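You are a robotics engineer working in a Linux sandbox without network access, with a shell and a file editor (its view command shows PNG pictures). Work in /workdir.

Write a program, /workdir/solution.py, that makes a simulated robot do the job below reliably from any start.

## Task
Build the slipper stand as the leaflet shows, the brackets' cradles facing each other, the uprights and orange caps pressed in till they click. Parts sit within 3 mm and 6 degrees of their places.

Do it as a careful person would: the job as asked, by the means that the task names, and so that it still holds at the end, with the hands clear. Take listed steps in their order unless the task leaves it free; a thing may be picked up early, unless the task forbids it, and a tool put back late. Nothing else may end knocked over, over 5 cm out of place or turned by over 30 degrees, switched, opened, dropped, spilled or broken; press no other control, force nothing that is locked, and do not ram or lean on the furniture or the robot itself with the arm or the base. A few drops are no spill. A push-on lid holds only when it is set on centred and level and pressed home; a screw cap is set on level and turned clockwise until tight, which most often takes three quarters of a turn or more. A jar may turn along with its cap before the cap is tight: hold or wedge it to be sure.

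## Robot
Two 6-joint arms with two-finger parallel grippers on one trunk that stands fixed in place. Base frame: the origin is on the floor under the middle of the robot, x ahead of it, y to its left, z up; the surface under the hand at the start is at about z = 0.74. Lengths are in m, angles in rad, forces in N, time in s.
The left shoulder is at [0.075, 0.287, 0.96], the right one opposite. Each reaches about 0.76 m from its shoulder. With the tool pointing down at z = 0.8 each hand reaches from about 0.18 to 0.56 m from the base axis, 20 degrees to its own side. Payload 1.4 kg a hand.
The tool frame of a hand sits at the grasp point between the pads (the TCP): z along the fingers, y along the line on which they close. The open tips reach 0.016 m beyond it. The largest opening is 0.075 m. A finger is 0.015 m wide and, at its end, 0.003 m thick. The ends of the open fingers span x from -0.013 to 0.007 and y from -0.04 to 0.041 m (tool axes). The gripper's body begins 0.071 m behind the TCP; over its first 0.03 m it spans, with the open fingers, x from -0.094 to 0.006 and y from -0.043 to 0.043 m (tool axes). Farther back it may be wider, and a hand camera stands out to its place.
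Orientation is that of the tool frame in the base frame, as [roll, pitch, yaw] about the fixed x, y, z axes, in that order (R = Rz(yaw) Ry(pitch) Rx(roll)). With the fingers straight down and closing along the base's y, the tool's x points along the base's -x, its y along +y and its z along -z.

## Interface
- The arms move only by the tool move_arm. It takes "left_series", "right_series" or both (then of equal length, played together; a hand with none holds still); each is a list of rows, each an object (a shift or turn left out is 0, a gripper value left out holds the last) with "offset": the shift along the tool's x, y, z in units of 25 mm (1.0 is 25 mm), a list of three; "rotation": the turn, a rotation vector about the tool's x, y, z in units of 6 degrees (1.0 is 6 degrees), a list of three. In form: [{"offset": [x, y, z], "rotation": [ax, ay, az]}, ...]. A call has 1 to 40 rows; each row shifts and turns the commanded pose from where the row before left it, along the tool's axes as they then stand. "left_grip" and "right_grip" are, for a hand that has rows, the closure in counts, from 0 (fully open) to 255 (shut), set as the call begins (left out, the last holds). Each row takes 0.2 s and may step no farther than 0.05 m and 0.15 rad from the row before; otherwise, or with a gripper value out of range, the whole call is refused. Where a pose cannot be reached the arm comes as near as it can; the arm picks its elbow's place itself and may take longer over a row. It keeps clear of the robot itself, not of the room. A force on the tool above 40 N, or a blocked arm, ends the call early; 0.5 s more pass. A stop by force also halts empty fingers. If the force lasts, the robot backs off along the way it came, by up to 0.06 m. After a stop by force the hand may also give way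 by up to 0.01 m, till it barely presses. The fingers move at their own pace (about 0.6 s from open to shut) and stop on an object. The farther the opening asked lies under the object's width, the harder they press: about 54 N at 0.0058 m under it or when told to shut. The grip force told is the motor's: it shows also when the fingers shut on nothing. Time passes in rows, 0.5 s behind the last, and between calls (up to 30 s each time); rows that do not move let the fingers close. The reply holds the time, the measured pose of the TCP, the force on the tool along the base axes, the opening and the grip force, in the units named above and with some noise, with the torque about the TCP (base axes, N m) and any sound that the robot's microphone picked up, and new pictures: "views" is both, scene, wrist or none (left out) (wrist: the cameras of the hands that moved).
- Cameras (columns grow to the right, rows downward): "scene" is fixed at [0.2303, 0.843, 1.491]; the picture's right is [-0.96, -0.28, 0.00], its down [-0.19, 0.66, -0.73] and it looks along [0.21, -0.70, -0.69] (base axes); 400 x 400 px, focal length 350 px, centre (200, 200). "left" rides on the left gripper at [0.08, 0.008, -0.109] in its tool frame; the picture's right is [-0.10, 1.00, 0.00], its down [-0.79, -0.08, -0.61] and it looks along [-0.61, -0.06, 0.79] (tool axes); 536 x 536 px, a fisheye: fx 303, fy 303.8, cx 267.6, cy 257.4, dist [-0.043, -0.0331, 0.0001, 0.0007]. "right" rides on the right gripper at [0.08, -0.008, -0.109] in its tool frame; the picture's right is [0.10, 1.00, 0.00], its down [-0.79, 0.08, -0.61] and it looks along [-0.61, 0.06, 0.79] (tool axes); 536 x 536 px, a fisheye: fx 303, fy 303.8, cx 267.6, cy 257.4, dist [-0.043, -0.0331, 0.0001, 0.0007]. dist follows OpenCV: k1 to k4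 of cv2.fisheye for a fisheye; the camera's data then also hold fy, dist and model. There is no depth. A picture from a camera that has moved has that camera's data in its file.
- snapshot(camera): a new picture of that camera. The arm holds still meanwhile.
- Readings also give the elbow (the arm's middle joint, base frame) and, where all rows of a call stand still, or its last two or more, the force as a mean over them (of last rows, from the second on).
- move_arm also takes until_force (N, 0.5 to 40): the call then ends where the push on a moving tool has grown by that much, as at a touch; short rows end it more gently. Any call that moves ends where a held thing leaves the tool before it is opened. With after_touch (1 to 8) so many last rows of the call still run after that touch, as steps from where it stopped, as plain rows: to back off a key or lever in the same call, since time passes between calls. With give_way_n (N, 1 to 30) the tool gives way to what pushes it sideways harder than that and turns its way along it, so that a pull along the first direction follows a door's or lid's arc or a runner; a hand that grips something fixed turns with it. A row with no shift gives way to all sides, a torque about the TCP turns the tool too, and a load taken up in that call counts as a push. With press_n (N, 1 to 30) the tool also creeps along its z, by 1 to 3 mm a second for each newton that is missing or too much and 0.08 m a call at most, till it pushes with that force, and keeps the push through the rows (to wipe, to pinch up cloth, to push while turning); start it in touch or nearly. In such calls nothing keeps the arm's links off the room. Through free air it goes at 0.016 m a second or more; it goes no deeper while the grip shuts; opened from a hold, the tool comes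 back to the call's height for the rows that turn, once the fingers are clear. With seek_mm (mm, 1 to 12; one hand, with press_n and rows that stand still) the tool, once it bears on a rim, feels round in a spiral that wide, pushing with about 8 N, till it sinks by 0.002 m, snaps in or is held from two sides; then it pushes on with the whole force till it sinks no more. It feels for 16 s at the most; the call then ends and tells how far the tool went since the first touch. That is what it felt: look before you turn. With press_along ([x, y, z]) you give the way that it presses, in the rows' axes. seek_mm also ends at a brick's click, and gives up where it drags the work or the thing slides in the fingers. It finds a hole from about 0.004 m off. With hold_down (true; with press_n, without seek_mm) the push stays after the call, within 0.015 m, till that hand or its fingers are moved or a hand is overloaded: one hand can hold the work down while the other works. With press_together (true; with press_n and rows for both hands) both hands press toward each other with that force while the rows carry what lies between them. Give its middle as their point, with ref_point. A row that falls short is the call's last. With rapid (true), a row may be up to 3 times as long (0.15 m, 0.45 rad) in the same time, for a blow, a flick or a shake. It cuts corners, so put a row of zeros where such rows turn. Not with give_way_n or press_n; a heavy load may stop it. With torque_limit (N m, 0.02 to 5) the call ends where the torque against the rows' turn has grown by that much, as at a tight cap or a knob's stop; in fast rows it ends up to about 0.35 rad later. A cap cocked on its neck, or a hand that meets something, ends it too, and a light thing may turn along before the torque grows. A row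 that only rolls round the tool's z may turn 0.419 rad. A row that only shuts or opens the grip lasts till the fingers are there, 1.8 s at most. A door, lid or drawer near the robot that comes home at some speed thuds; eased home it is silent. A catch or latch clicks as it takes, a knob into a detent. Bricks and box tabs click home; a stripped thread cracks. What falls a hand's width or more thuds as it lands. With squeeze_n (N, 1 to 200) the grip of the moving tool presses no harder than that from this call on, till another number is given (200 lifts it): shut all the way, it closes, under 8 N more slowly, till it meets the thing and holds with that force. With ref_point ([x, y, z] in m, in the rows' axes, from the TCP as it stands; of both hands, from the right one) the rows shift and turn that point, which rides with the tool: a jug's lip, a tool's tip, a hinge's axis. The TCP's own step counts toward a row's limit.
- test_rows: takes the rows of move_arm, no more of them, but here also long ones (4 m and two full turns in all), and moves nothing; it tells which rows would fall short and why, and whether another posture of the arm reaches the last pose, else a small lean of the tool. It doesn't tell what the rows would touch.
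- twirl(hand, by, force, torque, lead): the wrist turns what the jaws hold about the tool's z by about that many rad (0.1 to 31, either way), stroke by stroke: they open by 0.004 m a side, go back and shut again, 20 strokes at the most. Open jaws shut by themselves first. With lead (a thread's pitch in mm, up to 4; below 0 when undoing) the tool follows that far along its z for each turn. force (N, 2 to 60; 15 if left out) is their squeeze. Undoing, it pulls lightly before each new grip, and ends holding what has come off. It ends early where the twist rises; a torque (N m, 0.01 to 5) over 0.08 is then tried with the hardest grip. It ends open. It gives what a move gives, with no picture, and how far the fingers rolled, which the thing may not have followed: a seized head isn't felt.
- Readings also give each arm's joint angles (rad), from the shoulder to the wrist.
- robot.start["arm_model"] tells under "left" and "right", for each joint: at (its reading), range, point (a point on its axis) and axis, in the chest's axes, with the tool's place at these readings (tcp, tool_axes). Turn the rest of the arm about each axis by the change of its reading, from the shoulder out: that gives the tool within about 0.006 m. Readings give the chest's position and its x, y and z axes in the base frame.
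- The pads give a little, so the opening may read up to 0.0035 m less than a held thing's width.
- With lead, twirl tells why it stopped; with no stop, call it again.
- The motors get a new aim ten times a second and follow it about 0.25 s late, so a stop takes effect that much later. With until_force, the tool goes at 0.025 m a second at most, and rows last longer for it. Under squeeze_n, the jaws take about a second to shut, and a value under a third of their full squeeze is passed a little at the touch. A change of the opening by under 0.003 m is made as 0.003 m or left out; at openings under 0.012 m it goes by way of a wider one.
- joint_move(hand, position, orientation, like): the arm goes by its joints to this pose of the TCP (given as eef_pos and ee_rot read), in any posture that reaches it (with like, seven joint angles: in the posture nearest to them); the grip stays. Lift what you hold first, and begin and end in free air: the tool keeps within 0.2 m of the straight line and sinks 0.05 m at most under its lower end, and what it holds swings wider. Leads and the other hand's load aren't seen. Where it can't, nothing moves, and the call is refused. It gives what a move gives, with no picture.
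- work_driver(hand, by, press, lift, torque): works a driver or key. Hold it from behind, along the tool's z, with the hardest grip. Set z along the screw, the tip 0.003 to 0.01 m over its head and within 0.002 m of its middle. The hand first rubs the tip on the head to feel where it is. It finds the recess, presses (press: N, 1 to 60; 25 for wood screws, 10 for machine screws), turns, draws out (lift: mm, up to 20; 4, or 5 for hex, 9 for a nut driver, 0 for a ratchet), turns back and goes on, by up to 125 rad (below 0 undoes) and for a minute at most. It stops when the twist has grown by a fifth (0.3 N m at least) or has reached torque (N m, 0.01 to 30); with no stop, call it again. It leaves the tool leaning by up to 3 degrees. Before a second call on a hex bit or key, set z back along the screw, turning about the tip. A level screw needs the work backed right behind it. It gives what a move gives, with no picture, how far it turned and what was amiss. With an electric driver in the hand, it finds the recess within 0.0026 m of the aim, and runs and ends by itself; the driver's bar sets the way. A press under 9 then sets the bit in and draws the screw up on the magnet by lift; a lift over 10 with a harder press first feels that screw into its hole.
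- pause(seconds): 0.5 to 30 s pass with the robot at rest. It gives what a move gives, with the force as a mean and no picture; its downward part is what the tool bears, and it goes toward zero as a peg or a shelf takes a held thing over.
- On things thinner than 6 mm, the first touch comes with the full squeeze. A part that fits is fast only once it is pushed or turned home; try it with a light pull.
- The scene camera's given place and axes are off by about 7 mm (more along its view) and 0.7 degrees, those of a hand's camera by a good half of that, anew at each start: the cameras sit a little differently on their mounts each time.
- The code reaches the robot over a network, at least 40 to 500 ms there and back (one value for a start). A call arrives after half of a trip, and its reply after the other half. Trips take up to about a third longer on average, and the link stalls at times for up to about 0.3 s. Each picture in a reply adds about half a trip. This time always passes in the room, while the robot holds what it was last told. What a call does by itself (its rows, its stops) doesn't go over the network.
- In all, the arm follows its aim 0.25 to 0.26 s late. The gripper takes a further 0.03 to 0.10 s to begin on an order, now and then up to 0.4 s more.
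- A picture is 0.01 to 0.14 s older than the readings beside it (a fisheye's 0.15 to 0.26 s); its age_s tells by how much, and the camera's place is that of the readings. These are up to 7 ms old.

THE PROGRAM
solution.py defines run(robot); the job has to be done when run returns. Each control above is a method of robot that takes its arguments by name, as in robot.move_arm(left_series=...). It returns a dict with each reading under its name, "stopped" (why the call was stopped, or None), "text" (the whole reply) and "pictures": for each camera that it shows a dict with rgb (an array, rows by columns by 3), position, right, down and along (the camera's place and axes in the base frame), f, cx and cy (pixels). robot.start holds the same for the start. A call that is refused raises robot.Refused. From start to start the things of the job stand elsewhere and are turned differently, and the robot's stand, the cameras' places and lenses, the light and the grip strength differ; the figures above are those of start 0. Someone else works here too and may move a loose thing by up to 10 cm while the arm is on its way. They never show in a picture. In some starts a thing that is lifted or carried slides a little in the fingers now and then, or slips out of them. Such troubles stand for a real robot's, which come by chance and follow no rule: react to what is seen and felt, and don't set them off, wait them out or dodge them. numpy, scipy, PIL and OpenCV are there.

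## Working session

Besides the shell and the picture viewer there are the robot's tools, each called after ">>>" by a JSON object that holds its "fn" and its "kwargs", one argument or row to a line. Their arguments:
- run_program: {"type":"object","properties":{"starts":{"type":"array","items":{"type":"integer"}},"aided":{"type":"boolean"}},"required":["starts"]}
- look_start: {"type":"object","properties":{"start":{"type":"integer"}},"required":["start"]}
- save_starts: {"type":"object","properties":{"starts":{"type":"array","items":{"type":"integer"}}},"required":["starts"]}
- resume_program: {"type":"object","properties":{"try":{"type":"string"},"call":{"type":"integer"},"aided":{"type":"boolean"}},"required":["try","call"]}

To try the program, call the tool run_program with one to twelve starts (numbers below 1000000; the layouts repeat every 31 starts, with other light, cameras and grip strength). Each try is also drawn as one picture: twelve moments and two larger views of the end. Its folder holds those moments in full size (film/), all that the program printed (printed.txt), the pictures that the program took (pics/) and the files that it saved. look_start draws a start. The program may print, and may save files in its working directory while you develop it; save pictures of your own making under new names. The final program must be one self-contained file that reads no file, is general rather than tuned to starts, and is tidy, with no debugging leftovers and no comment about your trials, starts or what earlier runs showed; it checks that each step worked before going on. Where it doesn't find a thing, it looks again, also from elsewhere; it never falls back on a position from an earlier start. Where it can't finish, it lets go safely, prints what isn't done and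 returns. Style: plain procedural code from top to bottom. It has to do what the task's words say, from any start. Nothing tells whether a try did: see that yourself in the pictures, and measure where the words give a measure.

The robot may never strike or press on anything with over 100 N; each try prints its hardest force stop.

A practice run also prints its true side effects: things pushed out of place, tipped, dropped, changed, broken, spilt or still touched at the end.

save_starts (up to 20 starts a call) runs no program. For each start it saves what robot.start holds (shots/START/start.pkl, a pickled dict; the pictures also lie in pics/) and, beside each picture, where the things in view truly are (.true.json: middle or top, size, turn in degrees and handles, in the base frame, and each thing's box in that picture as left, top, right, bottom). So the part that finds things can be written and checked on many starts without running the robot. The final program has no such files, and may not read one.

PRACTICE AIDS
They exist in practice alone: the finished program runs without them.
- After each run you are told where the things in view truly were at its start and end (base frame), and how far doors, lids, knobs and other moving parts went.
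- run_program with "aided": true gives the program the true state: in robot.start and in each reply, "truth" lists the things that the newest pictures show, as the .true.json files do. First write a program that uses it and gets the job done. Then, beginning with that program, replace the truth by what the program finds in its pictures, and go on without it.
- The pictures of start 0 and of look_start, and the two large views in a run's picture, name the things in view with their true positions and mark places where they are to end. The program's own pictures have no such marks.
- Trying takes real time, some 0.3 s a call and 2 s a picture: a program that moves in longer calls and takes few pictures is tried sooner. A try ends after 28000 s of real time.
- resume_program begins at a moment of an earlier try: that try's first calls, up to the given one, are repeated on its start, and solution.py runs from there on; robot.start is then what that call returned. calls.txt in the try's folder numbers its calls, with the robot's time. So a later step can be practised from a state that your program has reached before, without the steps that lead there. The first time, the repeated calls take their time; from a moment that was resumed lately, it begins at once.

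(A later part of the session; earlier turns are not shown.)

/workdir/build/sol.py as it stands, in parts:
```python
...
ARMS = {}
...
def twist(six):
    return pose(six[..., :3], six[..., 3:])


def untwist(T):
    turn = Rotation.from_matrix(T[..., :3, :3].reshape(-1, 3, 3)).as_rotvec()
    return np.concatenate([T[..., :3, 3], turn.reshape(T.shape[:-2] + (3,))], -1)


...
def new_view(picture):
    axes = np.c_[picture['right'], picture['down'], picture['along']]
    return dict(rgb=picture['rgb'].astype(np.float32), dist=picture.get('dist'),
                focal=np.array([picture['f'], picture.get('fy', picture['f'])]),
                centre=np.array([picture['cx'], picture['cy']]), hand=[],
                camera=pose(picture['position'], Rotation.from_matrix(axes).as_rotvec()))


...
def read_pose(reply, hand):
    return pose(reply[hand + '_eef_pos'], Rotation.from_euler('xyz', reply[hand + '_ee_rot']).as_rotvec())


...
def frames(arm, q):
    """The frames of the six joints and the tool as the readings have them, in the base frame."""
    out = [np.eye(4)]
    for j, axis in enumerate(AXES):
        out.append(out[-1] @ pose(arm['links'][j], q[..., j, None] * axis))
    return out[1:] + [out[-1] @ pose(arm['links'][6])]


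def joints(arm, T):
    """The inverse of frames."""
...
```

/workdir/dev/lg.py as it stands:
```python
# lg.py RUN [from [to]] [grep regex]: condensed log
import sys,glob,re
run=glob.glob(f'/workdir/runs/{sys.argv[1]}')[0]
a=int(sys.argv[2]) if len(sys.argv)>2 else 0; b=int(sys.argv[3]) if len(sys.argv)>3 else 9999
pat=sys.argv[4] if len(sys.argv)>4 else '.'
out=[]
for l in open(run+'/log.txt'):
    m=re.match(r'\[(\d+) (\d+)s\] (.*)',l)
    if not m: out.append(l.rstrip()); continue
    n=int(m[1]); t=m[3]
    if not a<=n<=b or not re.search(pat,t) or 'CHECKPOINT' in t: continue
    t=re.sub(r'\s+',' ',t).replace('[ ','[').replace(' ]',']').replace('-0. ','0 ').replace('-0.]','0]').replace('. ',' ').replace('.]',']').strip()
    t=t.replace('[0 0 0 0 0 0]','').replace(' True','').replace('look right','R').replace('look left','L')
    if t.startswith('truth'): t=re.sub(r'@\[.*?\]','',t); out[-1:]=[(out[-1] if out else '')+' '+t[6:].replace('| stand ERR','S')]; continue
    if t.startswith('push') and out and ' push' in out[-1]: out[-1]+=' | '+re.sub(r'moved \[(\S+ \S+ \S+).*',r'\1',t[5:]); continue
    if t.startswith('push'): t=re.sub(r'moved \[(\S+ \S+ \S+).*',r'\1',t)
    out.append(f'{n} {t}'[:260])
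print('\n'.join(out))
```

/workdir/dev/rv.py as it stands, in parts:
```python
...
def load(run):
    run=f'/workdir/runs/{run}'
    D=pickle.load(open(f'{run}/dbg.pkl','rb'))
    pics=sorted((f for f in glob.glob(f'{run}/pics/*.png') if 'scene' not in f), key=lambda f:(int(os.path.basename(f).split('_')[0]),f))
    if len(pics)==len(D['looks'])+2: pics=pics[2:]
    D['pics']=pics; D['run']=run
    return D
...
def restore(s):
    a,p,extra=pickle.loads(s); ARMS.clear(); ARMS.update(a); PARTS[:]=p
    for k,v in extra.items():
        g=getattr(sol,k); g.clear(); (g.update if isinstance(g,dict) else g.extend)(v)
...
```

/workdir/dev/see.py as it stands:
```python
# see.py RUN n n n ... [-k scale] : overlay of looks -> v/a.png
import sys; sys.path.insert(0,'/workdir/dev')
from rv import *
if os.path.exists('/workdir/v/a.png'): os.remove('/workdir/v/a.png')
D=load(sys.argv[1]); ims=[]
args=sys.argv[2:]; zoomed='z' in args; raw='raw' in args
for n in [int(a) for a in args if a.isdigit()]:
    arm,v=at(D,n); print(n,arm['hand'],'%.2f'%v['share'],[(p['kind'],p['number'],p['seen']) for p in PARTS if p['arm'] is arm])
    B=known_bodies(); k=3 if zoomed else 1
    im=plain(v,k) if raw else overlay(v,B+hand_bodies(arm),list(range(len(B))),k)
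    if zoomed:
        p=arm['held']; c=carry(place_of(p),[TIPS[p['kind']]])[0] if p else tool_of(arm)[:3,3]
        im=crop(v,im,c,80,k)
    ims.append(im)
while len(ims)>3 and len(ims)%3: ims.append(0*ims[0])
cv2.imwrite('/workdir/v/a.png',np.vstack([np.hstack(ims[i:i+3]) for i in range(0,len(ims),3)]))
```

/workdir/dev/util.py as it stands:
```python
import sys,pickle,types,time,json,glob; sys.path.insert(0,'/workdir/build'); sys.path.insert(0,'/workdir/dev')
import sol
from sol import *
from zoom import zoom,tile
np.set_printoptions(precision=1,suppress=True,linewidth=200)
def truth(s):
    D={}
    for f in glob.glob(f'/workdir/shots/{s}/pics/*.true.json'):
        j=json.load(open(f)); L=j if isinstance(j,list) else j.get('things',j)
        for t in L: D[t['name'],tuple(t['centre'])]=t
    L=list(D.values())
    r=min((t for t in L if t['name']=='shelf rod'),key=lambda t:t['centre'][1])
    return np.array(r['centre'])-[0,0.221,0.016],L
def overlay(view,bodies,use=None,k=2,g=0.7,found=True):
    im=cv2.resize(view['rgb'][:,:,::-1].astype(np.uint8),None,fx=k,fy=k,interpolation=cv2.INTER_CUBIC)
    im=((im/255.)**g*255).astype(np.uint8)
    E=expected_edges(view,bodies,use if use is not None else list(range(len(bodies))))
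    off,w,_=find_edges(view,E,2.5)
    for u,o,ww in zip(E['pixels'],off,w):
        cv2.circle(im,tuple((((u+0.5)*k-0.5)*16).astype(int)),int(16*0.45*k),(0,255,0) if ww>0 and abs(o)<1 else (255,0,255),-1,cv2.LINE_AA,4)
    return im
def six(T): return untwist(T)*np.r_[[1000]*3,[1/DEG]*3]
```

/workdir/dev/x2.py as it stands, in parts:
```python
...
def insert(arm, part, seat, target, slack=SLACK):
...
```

```bash
cd /workdir; cat > dev/fuse.py <<'E'
import sys,re; sys.path.insert(0,'/workdir/dev')
from rv import *
np.set_printoptions(precision=2)
for run in ('012_start30','012_start11','012_start1','012_start27'):
    D=load(run); restore(D['looks'][0][2]); C=[c for c in D['calls'] if c[1]!='snapshot']
    for hand in ARMS:
        cr=[];dq=[];lag=[];prev=[]
        for k,(n,h,s,w) in enumerate(D['looks']):
            if h!=hand: continue
            c0,c=[c for c in C if c[0]<n][-2:]; r=c[2]; j=json.load(open(D['pics'][k][:-4]+'.json')); j['rgb']=np.zeros((2,2,3))
            T=new_view(j)['camera']@inv(ARMS[h]['mount']); M=read_pose(r,h)
            cr.append((M,T)); a=pickle.loads(s)[0][h]; lag.append(a['aim']-joints(a,M)); prev.append(joints(a,M)-joints(a,read_pose(c0[2],h)))
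        if len(cr)<20: continue
        d=np.array([untwist(inv(M)@T) for M,T in cr]); m=np.median(d,0)
        dq=np.array([joints(a,T@inv(twist(m)))-joints(a,M) for M,T in cr]); lag=np.array(lag); prev=np.array(prev)
        print(run,hand,len(cr),'tool-frame median',m*1000,'mad',1480*np.median(np.abs(d-m),0))
        print('    joint: mean(dq*sign lag)',(dq*np.sign(lag)).mean(0)*1000,'mad',1480*np.median(np.abs(dq),0),' age',j.get('age_s'))
print(j['position'],j['right'])
E
python dev/fuse.py
```

```text
012_start30 left 127 tool-frame median [-0.47  0.6  -0.13  3.27 -2.24  1.59] mad [0.29 0.36 0.22 0.93 0.93 0.73]
    joint: mean(dq*sign lag) [ 0.31  0.41  0.71  0.86  0.33 -0.01] mad [0.62 1.29 2.34 1.84 0.97 0.94]  age 0.184
012_start30 right 225 tool-frame median [ 0.6  -0.77  0.24 -0.47 -1.95  0.09] mad [0.44 0.49 0.31 1.55 1.41 0.77]
    joint: mean(dq*sign lag) [0.21 1.02 1.33 1.   0.5  0.34] mad [1.23 3.39 5.91 4.44 1.58 1.32]  age 0.192
012_start11 left 93 tool-frame median [ 0.17  0.08 -0.1   0.01  0.57 -0.22] mad [0.32 0.24 0.22 0.66 0.9  0.59]
    joint: mean(dq*sign lag) [ 0.13  0.02 -0.25  0.23  0.03  0.06] mad [0.71 2.05 3.91 2.73 0.76 0.78]  age 0.21
012_start11 right 35 tool-frame median [ 0.1  -0.35  0.44 -0.29 -1.35 -0.23] mad [0.57 0.73 0.33 0.96 0.71 0.77]
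    joint: mean(dq*sign lag) [-0.58  0.94  1.16  0.51  0.34  0.92] mad [1.24 2.64 4.41 3.32 0.76 1.22]  age 0.219
012_start1 right 190 tool-frame median [-0.34 -0.05 -0.16 -0.44  0.9   0.38] mad [0.73 0.37 0.35 0.92 1.02 0.76]
    joint: mean(dq*sign lag) [-0.01 -1.21  0.88 -1.19 -0.16  0.44] mad [0.89 4.41 9.02 5.02 0.89 1.2 ]  age 0.191
012_start27 left 153 tool-frame median [-0.15 -0.18  0.27 -1.15  0.49 -0.48] mad [0.27 0.38 0.27 0.78 1.05 0.9 ]
    joint: mean(dq*sign lag) [ 0.35 -0.18  0.11  0.48  0.27  0.36] mad [0.99 2.47 3.47 1.97 1.01 1.23]  age 0.197
012_start27 right 33 tool-frame median [-0.13  0.46  0.18 -0.99  0.24 -0.29] mad [0.33 0.44 0.19 0.77 0.9  0.58]
    joint: mean(dq*sign lag) [ 0.26 -0.16 -0.09  0.4   0.19  0.33] mad [1.09 2.42 2.26 1.74 0.73 1.22]  age 0.241
[0.2835, -0.248, 1.0343] [0.8235, 0.5669, 0.0238]
```

```bash
cd /workdir; python dev/lg.py 012_start30 799 850 | cut -c1-250 | head -24; echo ...; python dev/lg.py 012_start30 1069 1166 | cut -c1-250 | head -44
```

```text
799 R 0.71 jump [1.3 -1.5 1.7] stand [-0.1 1.3 -0.1] | rod8 88/89 [0.3 1.6 0.3 0.1 0 -0.4] rod8 ERR[-1.2 -6.7 0.8] y-91.0 t11 S[0 -9.7 0]
799 MOVED rod8 fresh
799 PLAN rod7 left cost 10.7 grasp [-4 0 -80 0 90 0] to [57 -9 178 81 46 -47] final cpu 1
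802 travel left 18s miss [-2.4 -1 -0.1] q [-10 33 99 49 -1 -14] w 0.0269
803 L 0.90 jump [0 -0.6 1.6] stand [-1.5 10.1 -0.4] | rod7 124/129 [-0.1 -0.4 0 0 0.1 -0.2] rod7 ERR[-0.1 -0.4 0] y0.0 t11 S[-1.5 0.5 0]
805 L 0.90 jump [0.5 -0.4 0] stand [-0.3 0.4 -0.1] | rod7 119/125 [0.1 0.2 0 0 0.1 0.1] rod7 ERR[0 -0.2 0.1] y0.0 t11 S[-1.8 0.8 0]
807 settle [-0.2 -0.3 -2.1 -0.1 -0.2 -0.2] -> [-0.1 1.2 -0.2 -0.1 -0.1 0.1] n 1
808 settle [-0.1 1.2 -6.2 -0.1 -0.1 0.1] -> [0.6 -1 -0.6 -0.1 -0.5 -0.3] n 1
810 PICK w 0.0105
811 L 0.91 jump [0.9 -1.6 -0.7] stand [0.8 -0.2 0] | rod7 73/79 [-0.2 0.6 -0.3 0 -0.5 -0.3] rod7 ERR[0 0.4 0.9] y0.0 t11 S[-1 0.6 0]
812 travel left 9s miss [0.4 -3 -1.7] q [-38 46 49 63 -19 52] w 0.0105
813 refit rod7 52/81 -> 54/83 [0 0 -0.1 0.2 0 0.1]
813 L 0.91 jump [-0.8 1.2 -2] stand [0.8 -0.3 0.1] | rod7 54/83 [0 -0.6 0.3 0 0.6 0.4] rod7 ERR[-1 -0.1 -0.3] y-91.0 t18 S[-0.3 0.3 0]
815 settle [2.3 -3.9 -14.5 -1.3 -0.5 -0.2] -> [-0.2 1.1 -0.6 0.1 -1.8 0] n 2
816 refit rod7 56/86 -> 63/89 [4.9 0.3 -11 5.7 0.5 2.6]
816 L 0.82 jump [-1.1 -1 0] stand [1 0.9 0.2] | rod7 63/89 [0.5 -0.9 12.3 0.7 6.6 0.4] rod7 ERR[4.7 1.3 -11.6] y-91.0 t17 S[0.7 1.2 0]@[3
822 settle [1.7 4.4 -10.9 -5.7 -2.5 -2.3] -> [-0.5 -0.2 -1.6 0.1 -7.3 -0.1] n 6
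825 lower (-0.5 -0.1 -15.9) (0.3 -0.5 -15.1) (0.1 -0.3 -14.7) end [0.1 -0.3 -14.7 0 -8 -0.3] F [-6.5 2.3 -0.2]
826 L 0.81 jump [-0.1 -0.1 0.8] stand [-0.1 -0.1 -0.1] | rod7 84/85 [-0.2 0.4 -0.4 0 -0.3 -0.2] rod7 ERR[3 -0.4 -8.9] y-92.0 t13 S[0.6 1.1 0]@[3
828 L 0.82 jump [-0.3 -0.6 -0.4] stand [-0.2 -0.1 0] | rod7 67/67 [0 0.1 -0.2 0 -0.2 -0.1] rod7 ERR[3.1 -0.5 -9.2] y-92.0 t13 S[0.4 1 0]@[3
831 settle [-1.9 -0.8 -0.5 0.8 -7.9 -0.2] -> [0.1 -0.1 0.2 0 -8 0.1] n 3
832 L 0.81 jump [0.2 1 0.4] stand [-0.6 -1.1 -0.1] | rod7 81/82 [0 0.1 -0.2 0 0 0] rod7 ERR[1.9 -1.8 -8.3] y-92.0 t12 S[-0.2 -0.1 0]
838 settle [-1 -1.6 -5.4 0.1 -8.2 0] -> [0.9 -0.4 0.5 -0.3 -8.9 -0.1] n 6 False
842 lower (-0.7 -1.7 -16.3) (-0.2 1.7 -12.7) (-0.1 1.9 -12.7) (-0.1 2.1 -12.4) end [-0.1 2.1 -12.4 0 -9.3 0] F [-2.2 2.1 2.4]
...
1069 R 0.80 jump [0.4 0.6 -1.3] stand [-0.5 2.6 0] | rod7 98/98 [0.3 2.6 0.5 -0.2 0 0.1] rod7 ERR[-1.4 -2.6 1] y-90.0 t29 S[-0.2 -2.4 0]
1069 MOVED rod7 fresh
1069 PLAN rod9 left cost 10.7 grasp [-4 0 -60 0 90 0] to [16 -1 178 81 47 -47] final cpu 0
1071 travel left 15s miss [-1.6 0.1 -0.7] q [7 36 94 51 -1 3] w 0.0269
1072 L 0.82 jump [-0.4 1.5 1.6] stand [-1.6 4.1 -0.6] | rod9 144/147 [0.2 0.1 0.1 0 0.1 -0.1] rod9 ERR[0.2 0.1 0.1] y0.0 t11 | stand (unseen)
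1074 L 0.81 jump [0.5 0.1 0.4] stand [-0.4 0.4 0.1] | rod9 141/151 [0 0.6 0.1 0 0.1 0.2] rod9 ERR[0.1 0.6 0.1] y0.0 t11 | stand (unseen)
1076 settle [-0.6 0 -2.2 -0.1 -0.1 0.2] -> [-1.4 -0.1 -1.3 -0.1 0.1 0.2] n 1
1078 settle [-1.4 -0.1 -7.3 -0.1 0.1 0.2] -> [0.9 0.2 0.5 -0.1 -0.3 0.1] n 2
1080 PICK w 0.0105
1081 L 0.81 jump [1.3 0.1 -1.3] stand [0 -0.2 0] | rod9 91/95 [-0.2 0.2 -0.6 0 -1.3 -0.3] rod9 ERR[0.4 0.7 0.1] y0.0 t11 | stand (unseen)
1082 travel left 8s miss [1.2 -3.7 1.2] q [-43 41 58 61 -21 48] w 0.0105
1083 L 0.92 jump [-0.2 0.8 -2.1] stand [1.5 -1.2 0.2] | rod9 92/107 [0.2 0.1 1.4 0 2.4 0.2] rod9 ERR[-2.1 0.6 1.3] y-89.0 t18 S[-0.8 0.7 0]
1089 settle [3.9 -5.5 -15 -2.8 -1.1 -0.6] -> [1.2 -1.7 1.8 -0.3 -3.7 0.1] n 6
1090 L 0.91 jump [0.1 0.2 0] stand [0.3 -0.2 0.1] | rod9 102/105 [-0.2 -0.2 0.8 0 1.6 0.1] rod9 ERR[-1.6 0.1 1.3] y-90.0 t15 S[-0.4 0.5 0]
1096 settle [2.2 -1.3 -6.9 -1.7 -3.8 -0.4] -> [0.7 -1.2 1.9 -0.4 -5.2 -0.1] n 6 False
1102 lower (1.4 -0.9 -14.0) (1.4 0.8 -6.9) (1.5 1.1 -6.2) (1.6 0.6 -2.2) (1.6 1.3 0.7) (1.4 1.5 1.0) end [1.4 1.5 1 0.1 -5.5 -0.1] F [-1 0.7 4.5]
1103 L 0.95 jump [0.3 0.3 1.2] stand [0.5 -0.4 0.1] | rod9 89/95 [-0.4 -0.1 0.4 0 0.8 0.1] rod9 ERR[-0.5 -0.4 1.3] y-90.0 t13 S[0.1 0.1 0]@[3
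1103 PUT
1104 push 0 0.6 2.4 0.6
1107 L 0.95 jump [-0.1 -0.3 -2.4] stand [-0.3 0.6 0.1] | rod9 133/138 [-1.2 -1 0.6 0.7 0 -0.4] rod9 ERR[-1.6 1 1.1] y-90.0 t11 S[-0.2 0.7 0]
1107 MOVED rod9 fresh
1107 PLAN rod6 left cost 11.1 grasp [-4 1 -60 8 90 -8] to [-26 2 178 84 39 -39] final cpu 0
1108 travel left 10s miss [-4.8 1.2 -2.6] q [-12 37 92 49 9 -16] w 0.0269
1109 L 0.83 jump [0.4 0.9 0.3] stand [-0.4 0.1 -0.1] | rod6 143/149 [0.1 0.4 0.1 0 0.1 0] rod6 ERR[0.1 0.4 0.1] y0.0 t11 S[-0.6 0.9 0]
1111 L 0.84 jump [0.4 0.1 0.2] stand [-0.2 0.1 0] | rod6 143/149 [0.2 0.3 0.1 0 0.2 0.1] rod6 ERR[0.3 0.7 0.2] y0.0 t11 S[-0.8 1 0]
1113 settle [-2 -0.2 -3.1 0.1 0.3 0.3] -> [0.2 0 -0.3 0 -0.1 0.2] n 1
1114 settle [0.2 -0.5 -6.2 0 -0.1 0.2] -> [1 0.8 -0.1 0 -0.3 0.2] n 1
1116 PICK w 0.0105
1117 L 0.83 jump [1 0 -0.5] stand [0.4 -0.7 -0.1] | rod6 94/108 [0.5 0.4 -0.1 0 -0.6 -0.2] rod6 ERR[0.7 0.4 1] y0.0 t11 S[-0.3 0.3 0]
1118 travel left 9s miss [1.8 -2.8 0.4] q [-45 37 63 65 -18 44] w 0.0105
1119 L 0.96 jump [-0.2 0.1 0] stand [0.2 0.3 0.1] | rod6 107/111 [0 0 0.7 0 1.4 0.1] rod6 ERR[-0.7 0.3 0.5] y-91.0 t23 S[-0.1 0.6 0]
1121 settle [2.3 -2 -14.7 -1.5 -0.9 -0.3] -> [-0.1 -0.2 1.6 -0.2 -2.8 -0.3] n 2
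1122 L 0.94 jump [-1 -0.5 0.4] stand [0.5 1 0.1] | rod6 109/109 [-0.1 -0.2 0 0 0.3 0.1] rod6 ERR[-0.2 0.9 0.7] y-91.0 t21 S[0.4 1.7 0]@[3
1125 settle [0.2 2.3 -4.9 -0.4 -3.1 0.1] -> [-0.1 -0.5 -0.2 -0.3 -3.7 0.1] n 3
1130 lower (-0.2 -0.3 -17.9) (-0.3 -0.0 -16.7) (-1.4 -2.1 -15.3) (-0.8 0.2 -14.8) (-1.7 -1.9 -14.6) end [-1.7 -1.9 -14.6 -0.3 -3.9 -0.1] F [-1.2 -1.4 9.3]
1131 L 0.91 jump [0.2 0.1 1.3] stand [0.2 -0.4 0] | rod6 105/108 [0.1 -0.2 0.5 0 1.2 0.2] rod6 ERR[0.1 0.8 1.7] y-91.0 t19 S[-0.4 1.3 0]
1133 L 0.94 jump [-0.7 -0.5 -0.7] stand [0 0.5 0] | rod6 102/106 [-0.1 0 0.1 0 0.6 0] rod6 ERR[-0.9 0.9 2.2] y-90.0 t18 S[-0.5 1.8 0]
1135 settle [-3.6 -2.6 1 -1.7 -4.6 -0.4] -> [0.2 -0.6 2.9 -0.6 -5.5 -0.2] n 2
1136 L 0.94 jump [0.1 0.2 -0.9] stand [0 0 0] | rod6 106/111 [-0.2 0.1 -0.1 0 0.1 -0.1] rod6 ERR[-0.2 1.6 2.8] y-91.0 t17 S[-0.5 1.8 0]
1142 settle [-0.3 0.6 -1.2 -0.5 -6 0] -> [0.3 0.3 -0.2 -0.1 -6.3 0] n 6
1145 lower (-0.7 -1.4 -15.7) (0.2 0.6 -15.2) (0.3 0.1 -14.6) end [0.3 0.1 -14.6 -0.3 -6.7 -0.1] F [-1.2 0.1 2.3]
1146 L 0.94 jump [0.1 0.3 0.8] stand [-0.6 -0.6 -0.1] | rod6 104/111 [0 0.2 -0.2 0 -0.1 -0.2] rod6 ERR[-1.5 0.1 2.7] y-90.0 t16 S[-1 1.2 0]
1148 L 0.96 jump [0.2 0 -0.1] stand [0.1 -0.1 0] | rod6 105/110 [0 0 -0.2 0 0 0] rod6 ERR[-1.6 0.2 2.3] y-90.0 t16 S[-1 1.1 0]
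1148 settle [-0.2 -0.6 0.5 0 -6.8 -0.4] -> [-0.2 -0.6 0.5 0 -6.8 -0.4] n 0
```

```bash
cd /workdir; cat > dev/pushes.py <<'E'
import sys,re; sys.path.insert(0,'/workdir/dev')
from rv import *
I=lambda v:' '.join('%4d'%x for x in np.round(np.asarray(v)*1000))
A=pickle.load(open('/workdir/dev/nud.pkl','rb')); D=load('012_start30'); restore(D['looks'][0][2])
for a in ARMS.values(): a['errors']=a['errors']*0; a['board']=np.eye(4)
for run,lo,hi in [x.split(',') for x in sys.argv[1:]]:
    D=load(run); C={c[0]:c for c in D['calls']}; print(run)
    log={int(m[1]):m[2] for m in (re.match(r'\[(\d+) \S+ +push (\d+)',l) for l in open(D['run']+'/log.txt')) if m}
    for r in A:
        if r['run']==run and int(lo)<=r['n']<=int(hi) and r['what']=='push':
            arm=ARMS[r['h']]; T0,T1=(frames(arm,r[k])[6] for k in('q0','q1'))
            print(r['n'],'f%-2s'%log.get(r['n']),'dq',I(r['q1']-r['q0']),'| lag',I(r['aim1']-r['q1']),'| tcp',I(T1[:3,3]-T0[:3,3]),'F',r['F'],'snap'*('snap' in C[r['n']][2]['text']))
E
python dev/pushes.py 012_start30,50,59 012_start30,95,104 012_start30,204,213 012_start30,290,298 010_start30,50,70 010_start8,50,68
```

```text
012_start30
51 f5  dq    1    4   -2    3    0    0 | lag    0   64   43   89    3   -1 | tcp   -1    0   -2 F [3.6, 2.7, 11.1] 
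52 f9  dq    0    0    5    0   -2    0 | lag    2  101   53  155    8   -1 | tcp   -1    0   -2 F [0.4, 0.3, 12.6] 
53 f0  dq   -1   -9   -8    4    2    0 | lag    2    6    9   -7   -3   -1 | tcp    2    0    9 F [-1.8, -1.2, 0.5] 
55 f10 dq    1   11    7    0    0    2 | lag    0  105   46  174   10   -3 | tcp   -2   -1  -10 F [-0.4, -1.3, 11.4] 
56 f13 dq    0   -6   19   -9   -2    0 | lag    2  139   59  219   15   -3 | tcp   -1    0   -2 F [-3.7, -1.9, 15.9] 
57 f16 dq    2    4    3    0    0    0 | lag    2  152   93  251   19   -2 | tcp   -2    0   -4 F [1.8, 0.5, 19.8] snap
58 f0  dq    0  -21   14  -21    3   -2 | lag    1   20  -17   21   -3    0 | tcp    3    2   11 F [-5.8, -4.4, -2.2] 
59 f0  dq   -2    9  -21   11    0    0 | lag    3  -10   17  -13   -1   -1 | tcp    1   -1    1 F [3.1, 3.2, 1.6] 
012_start30
96 f5  dq   -2    0    2    1   -5   -2 | lag    4   54   38   52    5    4 | tcp    0   -1   -1 F [0.7, 1.7, 8.9] 
97 f9  dq    0    2    2    2   -2    0 | lag    3   79   53   84    4    3 | tcp   -1   -1   -2 F [0.7, 0.1, 10.5] 
98 f0  dq   -2   -6   -4   -2    4    0 | lag    3   -4    6   -6   -1    2 | tcp    3    0    5 F [-2.1, -2.6, 2.1] 
100 f10 dq    0    6    2    4   -2    0 | lag    1   81   60   89    3    0 | tcp   -1   -1   -4 F [-0.1, 0.3, 10.1] 
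101 f13 dq    4    1    2    3    0    0 | lag   -1  105   69  113    3    0 | tcp   -2    0   -1 F [0.2, -0.4, 14.6] 
102 f16 dq   -2    2    3   -1   -2    0 | lag    4  123   79  137    6    0 | tcp    0   -1   -2 F [-1.2, -0.9, 18.1] snap
103 f0  dq    0   -7   -5   -9    4    0 | lag    2    0    4    4   -4    1 | tcp    3    3    6 F [-0.3, -0.4, 2.3] 
104 f0  dq   -2    0    0    0   -2    0 | lag    2   -9    3   -6    2    1 | tcp    1    0    0 F [-0.3, -1.7, -1.0] 
012_start30
204 f5  dq    0    2    2    2    2    2 | lag    1   48   37   54   -8   -3 | tcp   -1   -1   -1 F [-1.0, -1.2, 7.6] 
205 f9  dq    0    2    0    0    0    0 | lag    1   64   52   84  -10   -4 | tcp    0    0   -1 F [0.3, -0.9, 12.9] 
206 f0  dq   -1   -4   -3   -2    2    0 | lag    1   -1    3   -2   -5   -2 | tcp    2    0    2 F [-1.4, -0.7, 2.7] 
208 f10 dq    0    4    3    2   -4    0 | lag    0   68   55   88   -9   -3 | tcp   -2    0   -2 F [-0.1, -0.9, 13.5] 
209 f13 dq    0    1    2    3    0    0 | lag    0   81   67  107  -14   -4 | tcp   -1    0   -1 F [-0.1, -0.4, 18.4] 
210 f16 dq    0    2    0    2   -2    0 | lag    1   93   79  124  -14   -3 | tcp   -1    0   -1 F [-1.1, -0.6, 20.3] 
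211 f19 dq    1    9    7    0    0    0 | lag    0   98   82  145  -17   -5 | tcp   -3   -1   -5 F [-0.3, -0.2, 21.0] 
212 f0  dq   -3  -14  -11   -7    4    0 | lag    2   10   10    4   -8   -2 | tcp    7    0    9 F [-1.9, -0.1, 6.3] 
213 f0  dq    2   -2   -1    0    2    0 | lag   -1   -3    0   -4   -5   -2 | tcp    0    1    1 F [-1.8, -0.2, 2.2] 
012_start30
291 f6  dq    0    0    0   -4    1   -1 | lag    0   48   37  -34   -8   -2 | tcp    1    0    0 F [0.7, -0.4, 11.1] 
292 f9  dq   -2    2    2   -2    0    0 | lag    2   58   46  -41   -8   -3 | tcp    0   -1   -1 F [0.6, -0.7, 13.1] 
293 f12 dq    2    0    0  -13    0    0 | lag   -1   71   57  -37   -9   -3 | tcp    3    2    0 F [0.9, -0.7, 14.6] 
294 f15 dq   -2    2    2   -2   -1    0 | lag    2   86   61  -47   -9   -3 | tcp    0   -1   -1 F [0.7, -0.1, 19.5] 
295 f18 dq    0    0    0    0    0    0 | lag    1  100   71  -54  -10   -2 | tcp    0    0    0 F [-0.8, -0.5, 21.4] 
296 f21 dq    0    3    1   17    0    0 | lag    1  109   82  -78  -11   -2 | tcp   -4   -1   -1 F [-2.8, -0.8, 25.7] snap
297 f0  dq    0   -7   -5    7    1    0 | lag    1    0    8  -12   -6   -2 | tcp    0    0    4 F [0.5, 0.1, 4.5] 
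010_start30
54 f6  dq   -1    5   -1    2   -3    2 | lag    0   76   43   69    6    0 | tcp    0    0   -3 F [1.0, -0.4, 9.5] 
55 f9  dq    0   -5   15  -10    1    0 | lag    0  106   46  107    7    2 | tcp    0    0   -1 F [0.4, 0.8, 16.3] 
56 f12 dq   -2   -3   14  -11   -1    2 | lag    2  127   66  129   11    0 | tcp    0   -1   -2 F [-4.7, -3.2, 17.3] 
57 f15 dq    2    1    7   -3    0   -2 | lag   -1  149   82  151   13    2 | tcp   -1    0   -3 F [-1.5, -1.6, 20.9] 
58 f18 dq    0    0    7   -4    0    2 | lag    0  175   97  174   15   -1 | tcp   -1    0   -2 F [-1.8, -1.2, 23.5] 
59 f21 dq    0    2    7   -5   -2    0 | lag    0  191  125  191   20    0 | tcp   -1    0   -3 F [-3.0, -2.2, 26.6] snap
60 f0  dq   -2  -24   11  -21    2    0 | lag    1   24  -18   23   -2    0 | tcp    4    1   15 F [-8.5, -6.6, -1.2] 
61 f0  dq   -2    2   -4    3    0    0 | lag    1   -1   -3   -1   -2    0 | tcp    1   -1    0 F [-6.2, -6.1, -1.9] 
010_start8
54 f6  dq    0    0    2    0   -4   -2 | lag    0   56   47   59   -6   -1 | tcp   -1    1   -1 F [-1.1, 1.1, 10.9] 
55 f9  dq    1    2    3   -3   -1    2 | lag   -2   73   57   80  -13   -3 | tcp    0    1   -1 F [-1.3, 1.4, 15.3] 
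56 f12 dq   -1    2    5  -11    0    0 | lag    0   87   67  106  -19   -4 | tcp    0    0   -1 F [-2.6, 0.4, 19.5] 
57 f15 dq    0    1    9  -15   -2    0 | lag   -1  103   76  131  -22   -5 | tcp    0    0   -2 F [-3.5, 0.8, 20.9] 
58 f18 dq    0    4   12  -16    0   -2 | lag   -2  115   86  151  -27   -4 | tcp   -1    0   -4 F [-2.9, 0.6, 23.4] 
59 f21 dq    1    9   13  -33   -2    0 | lag   -3  125   97  189  -28   -4 | tcp    2    1   -4 F [-2.5, -0.3, 24.4] 
60 f24 dq   -1   10   17  -65    0   -4 | lag   -2  141  105  245  -31   -3 | tcp    6   -1   -1 F [-2.1, 0.4, 24.4] 
61 f27 dq    0   25   16  -92   -2   -8 | lag   -2  145  122  308  -30   -1 | tcp   10   -1   -3 F [1.4, 0.9, 25.8] 
62 f30 dq    3   36   17 -110  -12  -42 | lag   -7  154  135  376  -21   31 | tcp   11    1   -5 F [3.9, 1.6, 26.0] snap
63 f0  dq    2  -21   -8  -21    5  -14 | lag   -2   20   12   16   -7   11 | tcp    9   -1   16 F [-1.9, 1.1, 3.7] 
64 f0  dq    2   -1   -2    0    0   -5 | lag   -2    0    4   -3    1    2 | tcp    1    1    1 F [-0.9, 1.4, 0.9] 
```

```bash
cd /workdir; python dev/lg.py 012_start30 166 219 | cut -c1-250 | head -24; python dev/see.py 012_start30 188 207 216 z raw && cp v/a.png v/b.png && python dev/see.py 012_start30 188 207 216 z && python -c "
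import cv2,numpy as np
cv2.imwrite('/workdir/v/a.png',np.vstack([cv2.imread('/workdir/v/b.png'),cv2.imread('/workdir/v/a.png')]))"
```

```text
166 PICK w 0.0119
167 R 0.79 jump [-0.5 0.5 -1.7] stand [-0.2 0.3 0] | tube5 51/68 [0 -0.1 0.2 0 -0.2 0] tube5 ERR[-0.9 -0.3 -0.8] y-91.0 t0 S[-0.3 1.7 0]
168 travel right 7s miss [-0.5 -0.2 -4] q [19 2 116 30 5 8] w 0.0119
169 R 0.78 jump [0.4 -0.4 1.2] stand [-0.3 -0.7 -0.4] | tube5 47/64 [0.1 0.1 0.1 0 0 0] tube5 ERR[-0.8 1 -2.9] y-70.0 t1 S[-0.6 1 0]
175 settle [-4.4 0.3 -16.6 0 0.9 0] -> [-1 -0.8 0.7 0.2 -0.6 0.3] n 6
176 R 0.77 jump [0.3 -0.3 0.1] stand [0 0 -0.1] | tube5 50/59 [-1.1 0.1 0.2 0.2 -1.4 -0.1] tube5 ERR[0.3 1.9 -2.6] y-71.0 t1 S[-0.6 1.1 0]
180 settle [-3.3 0.1 -3.9 0.4 0.6 0.3] -> [0.5 -0.1 0.3 0 -0.5 0.6] n 4
184 lower (2.4 0.0 -18.6) (0.6 -0.1 -16.5) (0.5 -0.2 -16.3) (0.4 -0.3 -16.1) end [0.4 -0.3 -16.1 0.1 -0.8 0.6] F [-2.3 -0.4 11.6]
185 push 5 -1.5 0.5 -0.9 | 9 -1.4 0.8 -0.7 | 0 2.6 -0.3 2.5
187 PRESS False
188 R 0.75 jump [0.4 -0.1 0.7] stand [0.3 -0.5 0] | tube5 50/55 [0.1 0 0 0.1 0 -0.1] tube5 ERR[1 1.4 -2.7] y-71.0 t2 S[-0.3 0.6 0]
190 R 0.78 jump [-0.3 0.2 -0.7] stand [0.2 -0.3 0] | tube5 51/63 [-0.1 0.1 0 0 -0.1 0] tube5 ERR[0.8 1.5 -2] y-71.0 t2 S[-0.2 0.3 0]
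191 settle [-1.5 -1.5 -0.5 0.2 -0.1 0.5] -> [-0.4 -0.5 -1 0.2 -0.3 0.6] n 1
192 R 0.79 jump [0.1 0.4 0] stand [0.3 -0.5 0] | tube5 52/61 [0 0 0 0.1 -0.1 0] tube5 ERR[1.5 0.6 -2.7] y-71.0 t2 S[0.2 -0.1 0]
196 settle [-0.7 -0.9 -5.8 0.3 -0.2 0.5] -> [-0.4 0.2 -0.5 0.2 -0.5 0.6] n 4
203 lower (0.3 0.9 -22.1) (0.1 0.7 -20.0) (-0.5 0.7 -17.0) (-1.2 -0.7 -11.5) (-1.6 -0.6 -7.3) (-0.6 -1.9 -2.4) (-0.5 -2.7 2.5) end [-0.5 -2.7 2.5 0 -0.8 -0.1] F [-1.2 0.3 4.3]
204 push 5 -1.4 -0.9 -1.1 | 9 -0.8 -0.1 -0.9 | 0 2.3 -0.1 2.3
206 PRESS False
207 R 0.75 jump [0.7 -0.5 0.9] stand [-0.3 0.6 0] | tube5 45/54 [0.7 -0.2 -0.1 0.1 0.6 -0.1] tube5 ERR[0.3 1 -2.9] y-70.0 t2 S[-0.1 0.5 0]
207 PUT
208 push 10 -3.5 0.2 -1.9 | 13 -1.3 -0.1 -1 | 16 -2 -0.3 -1 | 19 -4.2 -1 -4.8 | 0 10 1.6 8.4
212 PRESS False
213 push 0 0.2 0 0.5
216 R 0.74 jump [-0.2 -0.4 0] stand [-0.5 0.1 0.1] | tube5 59/80 [0.7 0.7 0.4 -0.6 0.7 0.1] tube5 ERR[3.4 1.9 -0.6] y-71.0 t0 S[-0.6 0.6 0]
188 right 0.75 [('tube', 5, (np.int64(55), np.float64(50.0)))]
207 right 0.75 [('tube', 5, (np.int64(54), np.float64(45.0)))]
216 right 0.74 []
188 right 0.75 [('tube', 5, (np.int64(55), np.float64(50.0)))]
207 right 0.75 [('tube', 5, (np.int64(54), np.float64(45.0)))]
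216 right 0.74 []
```

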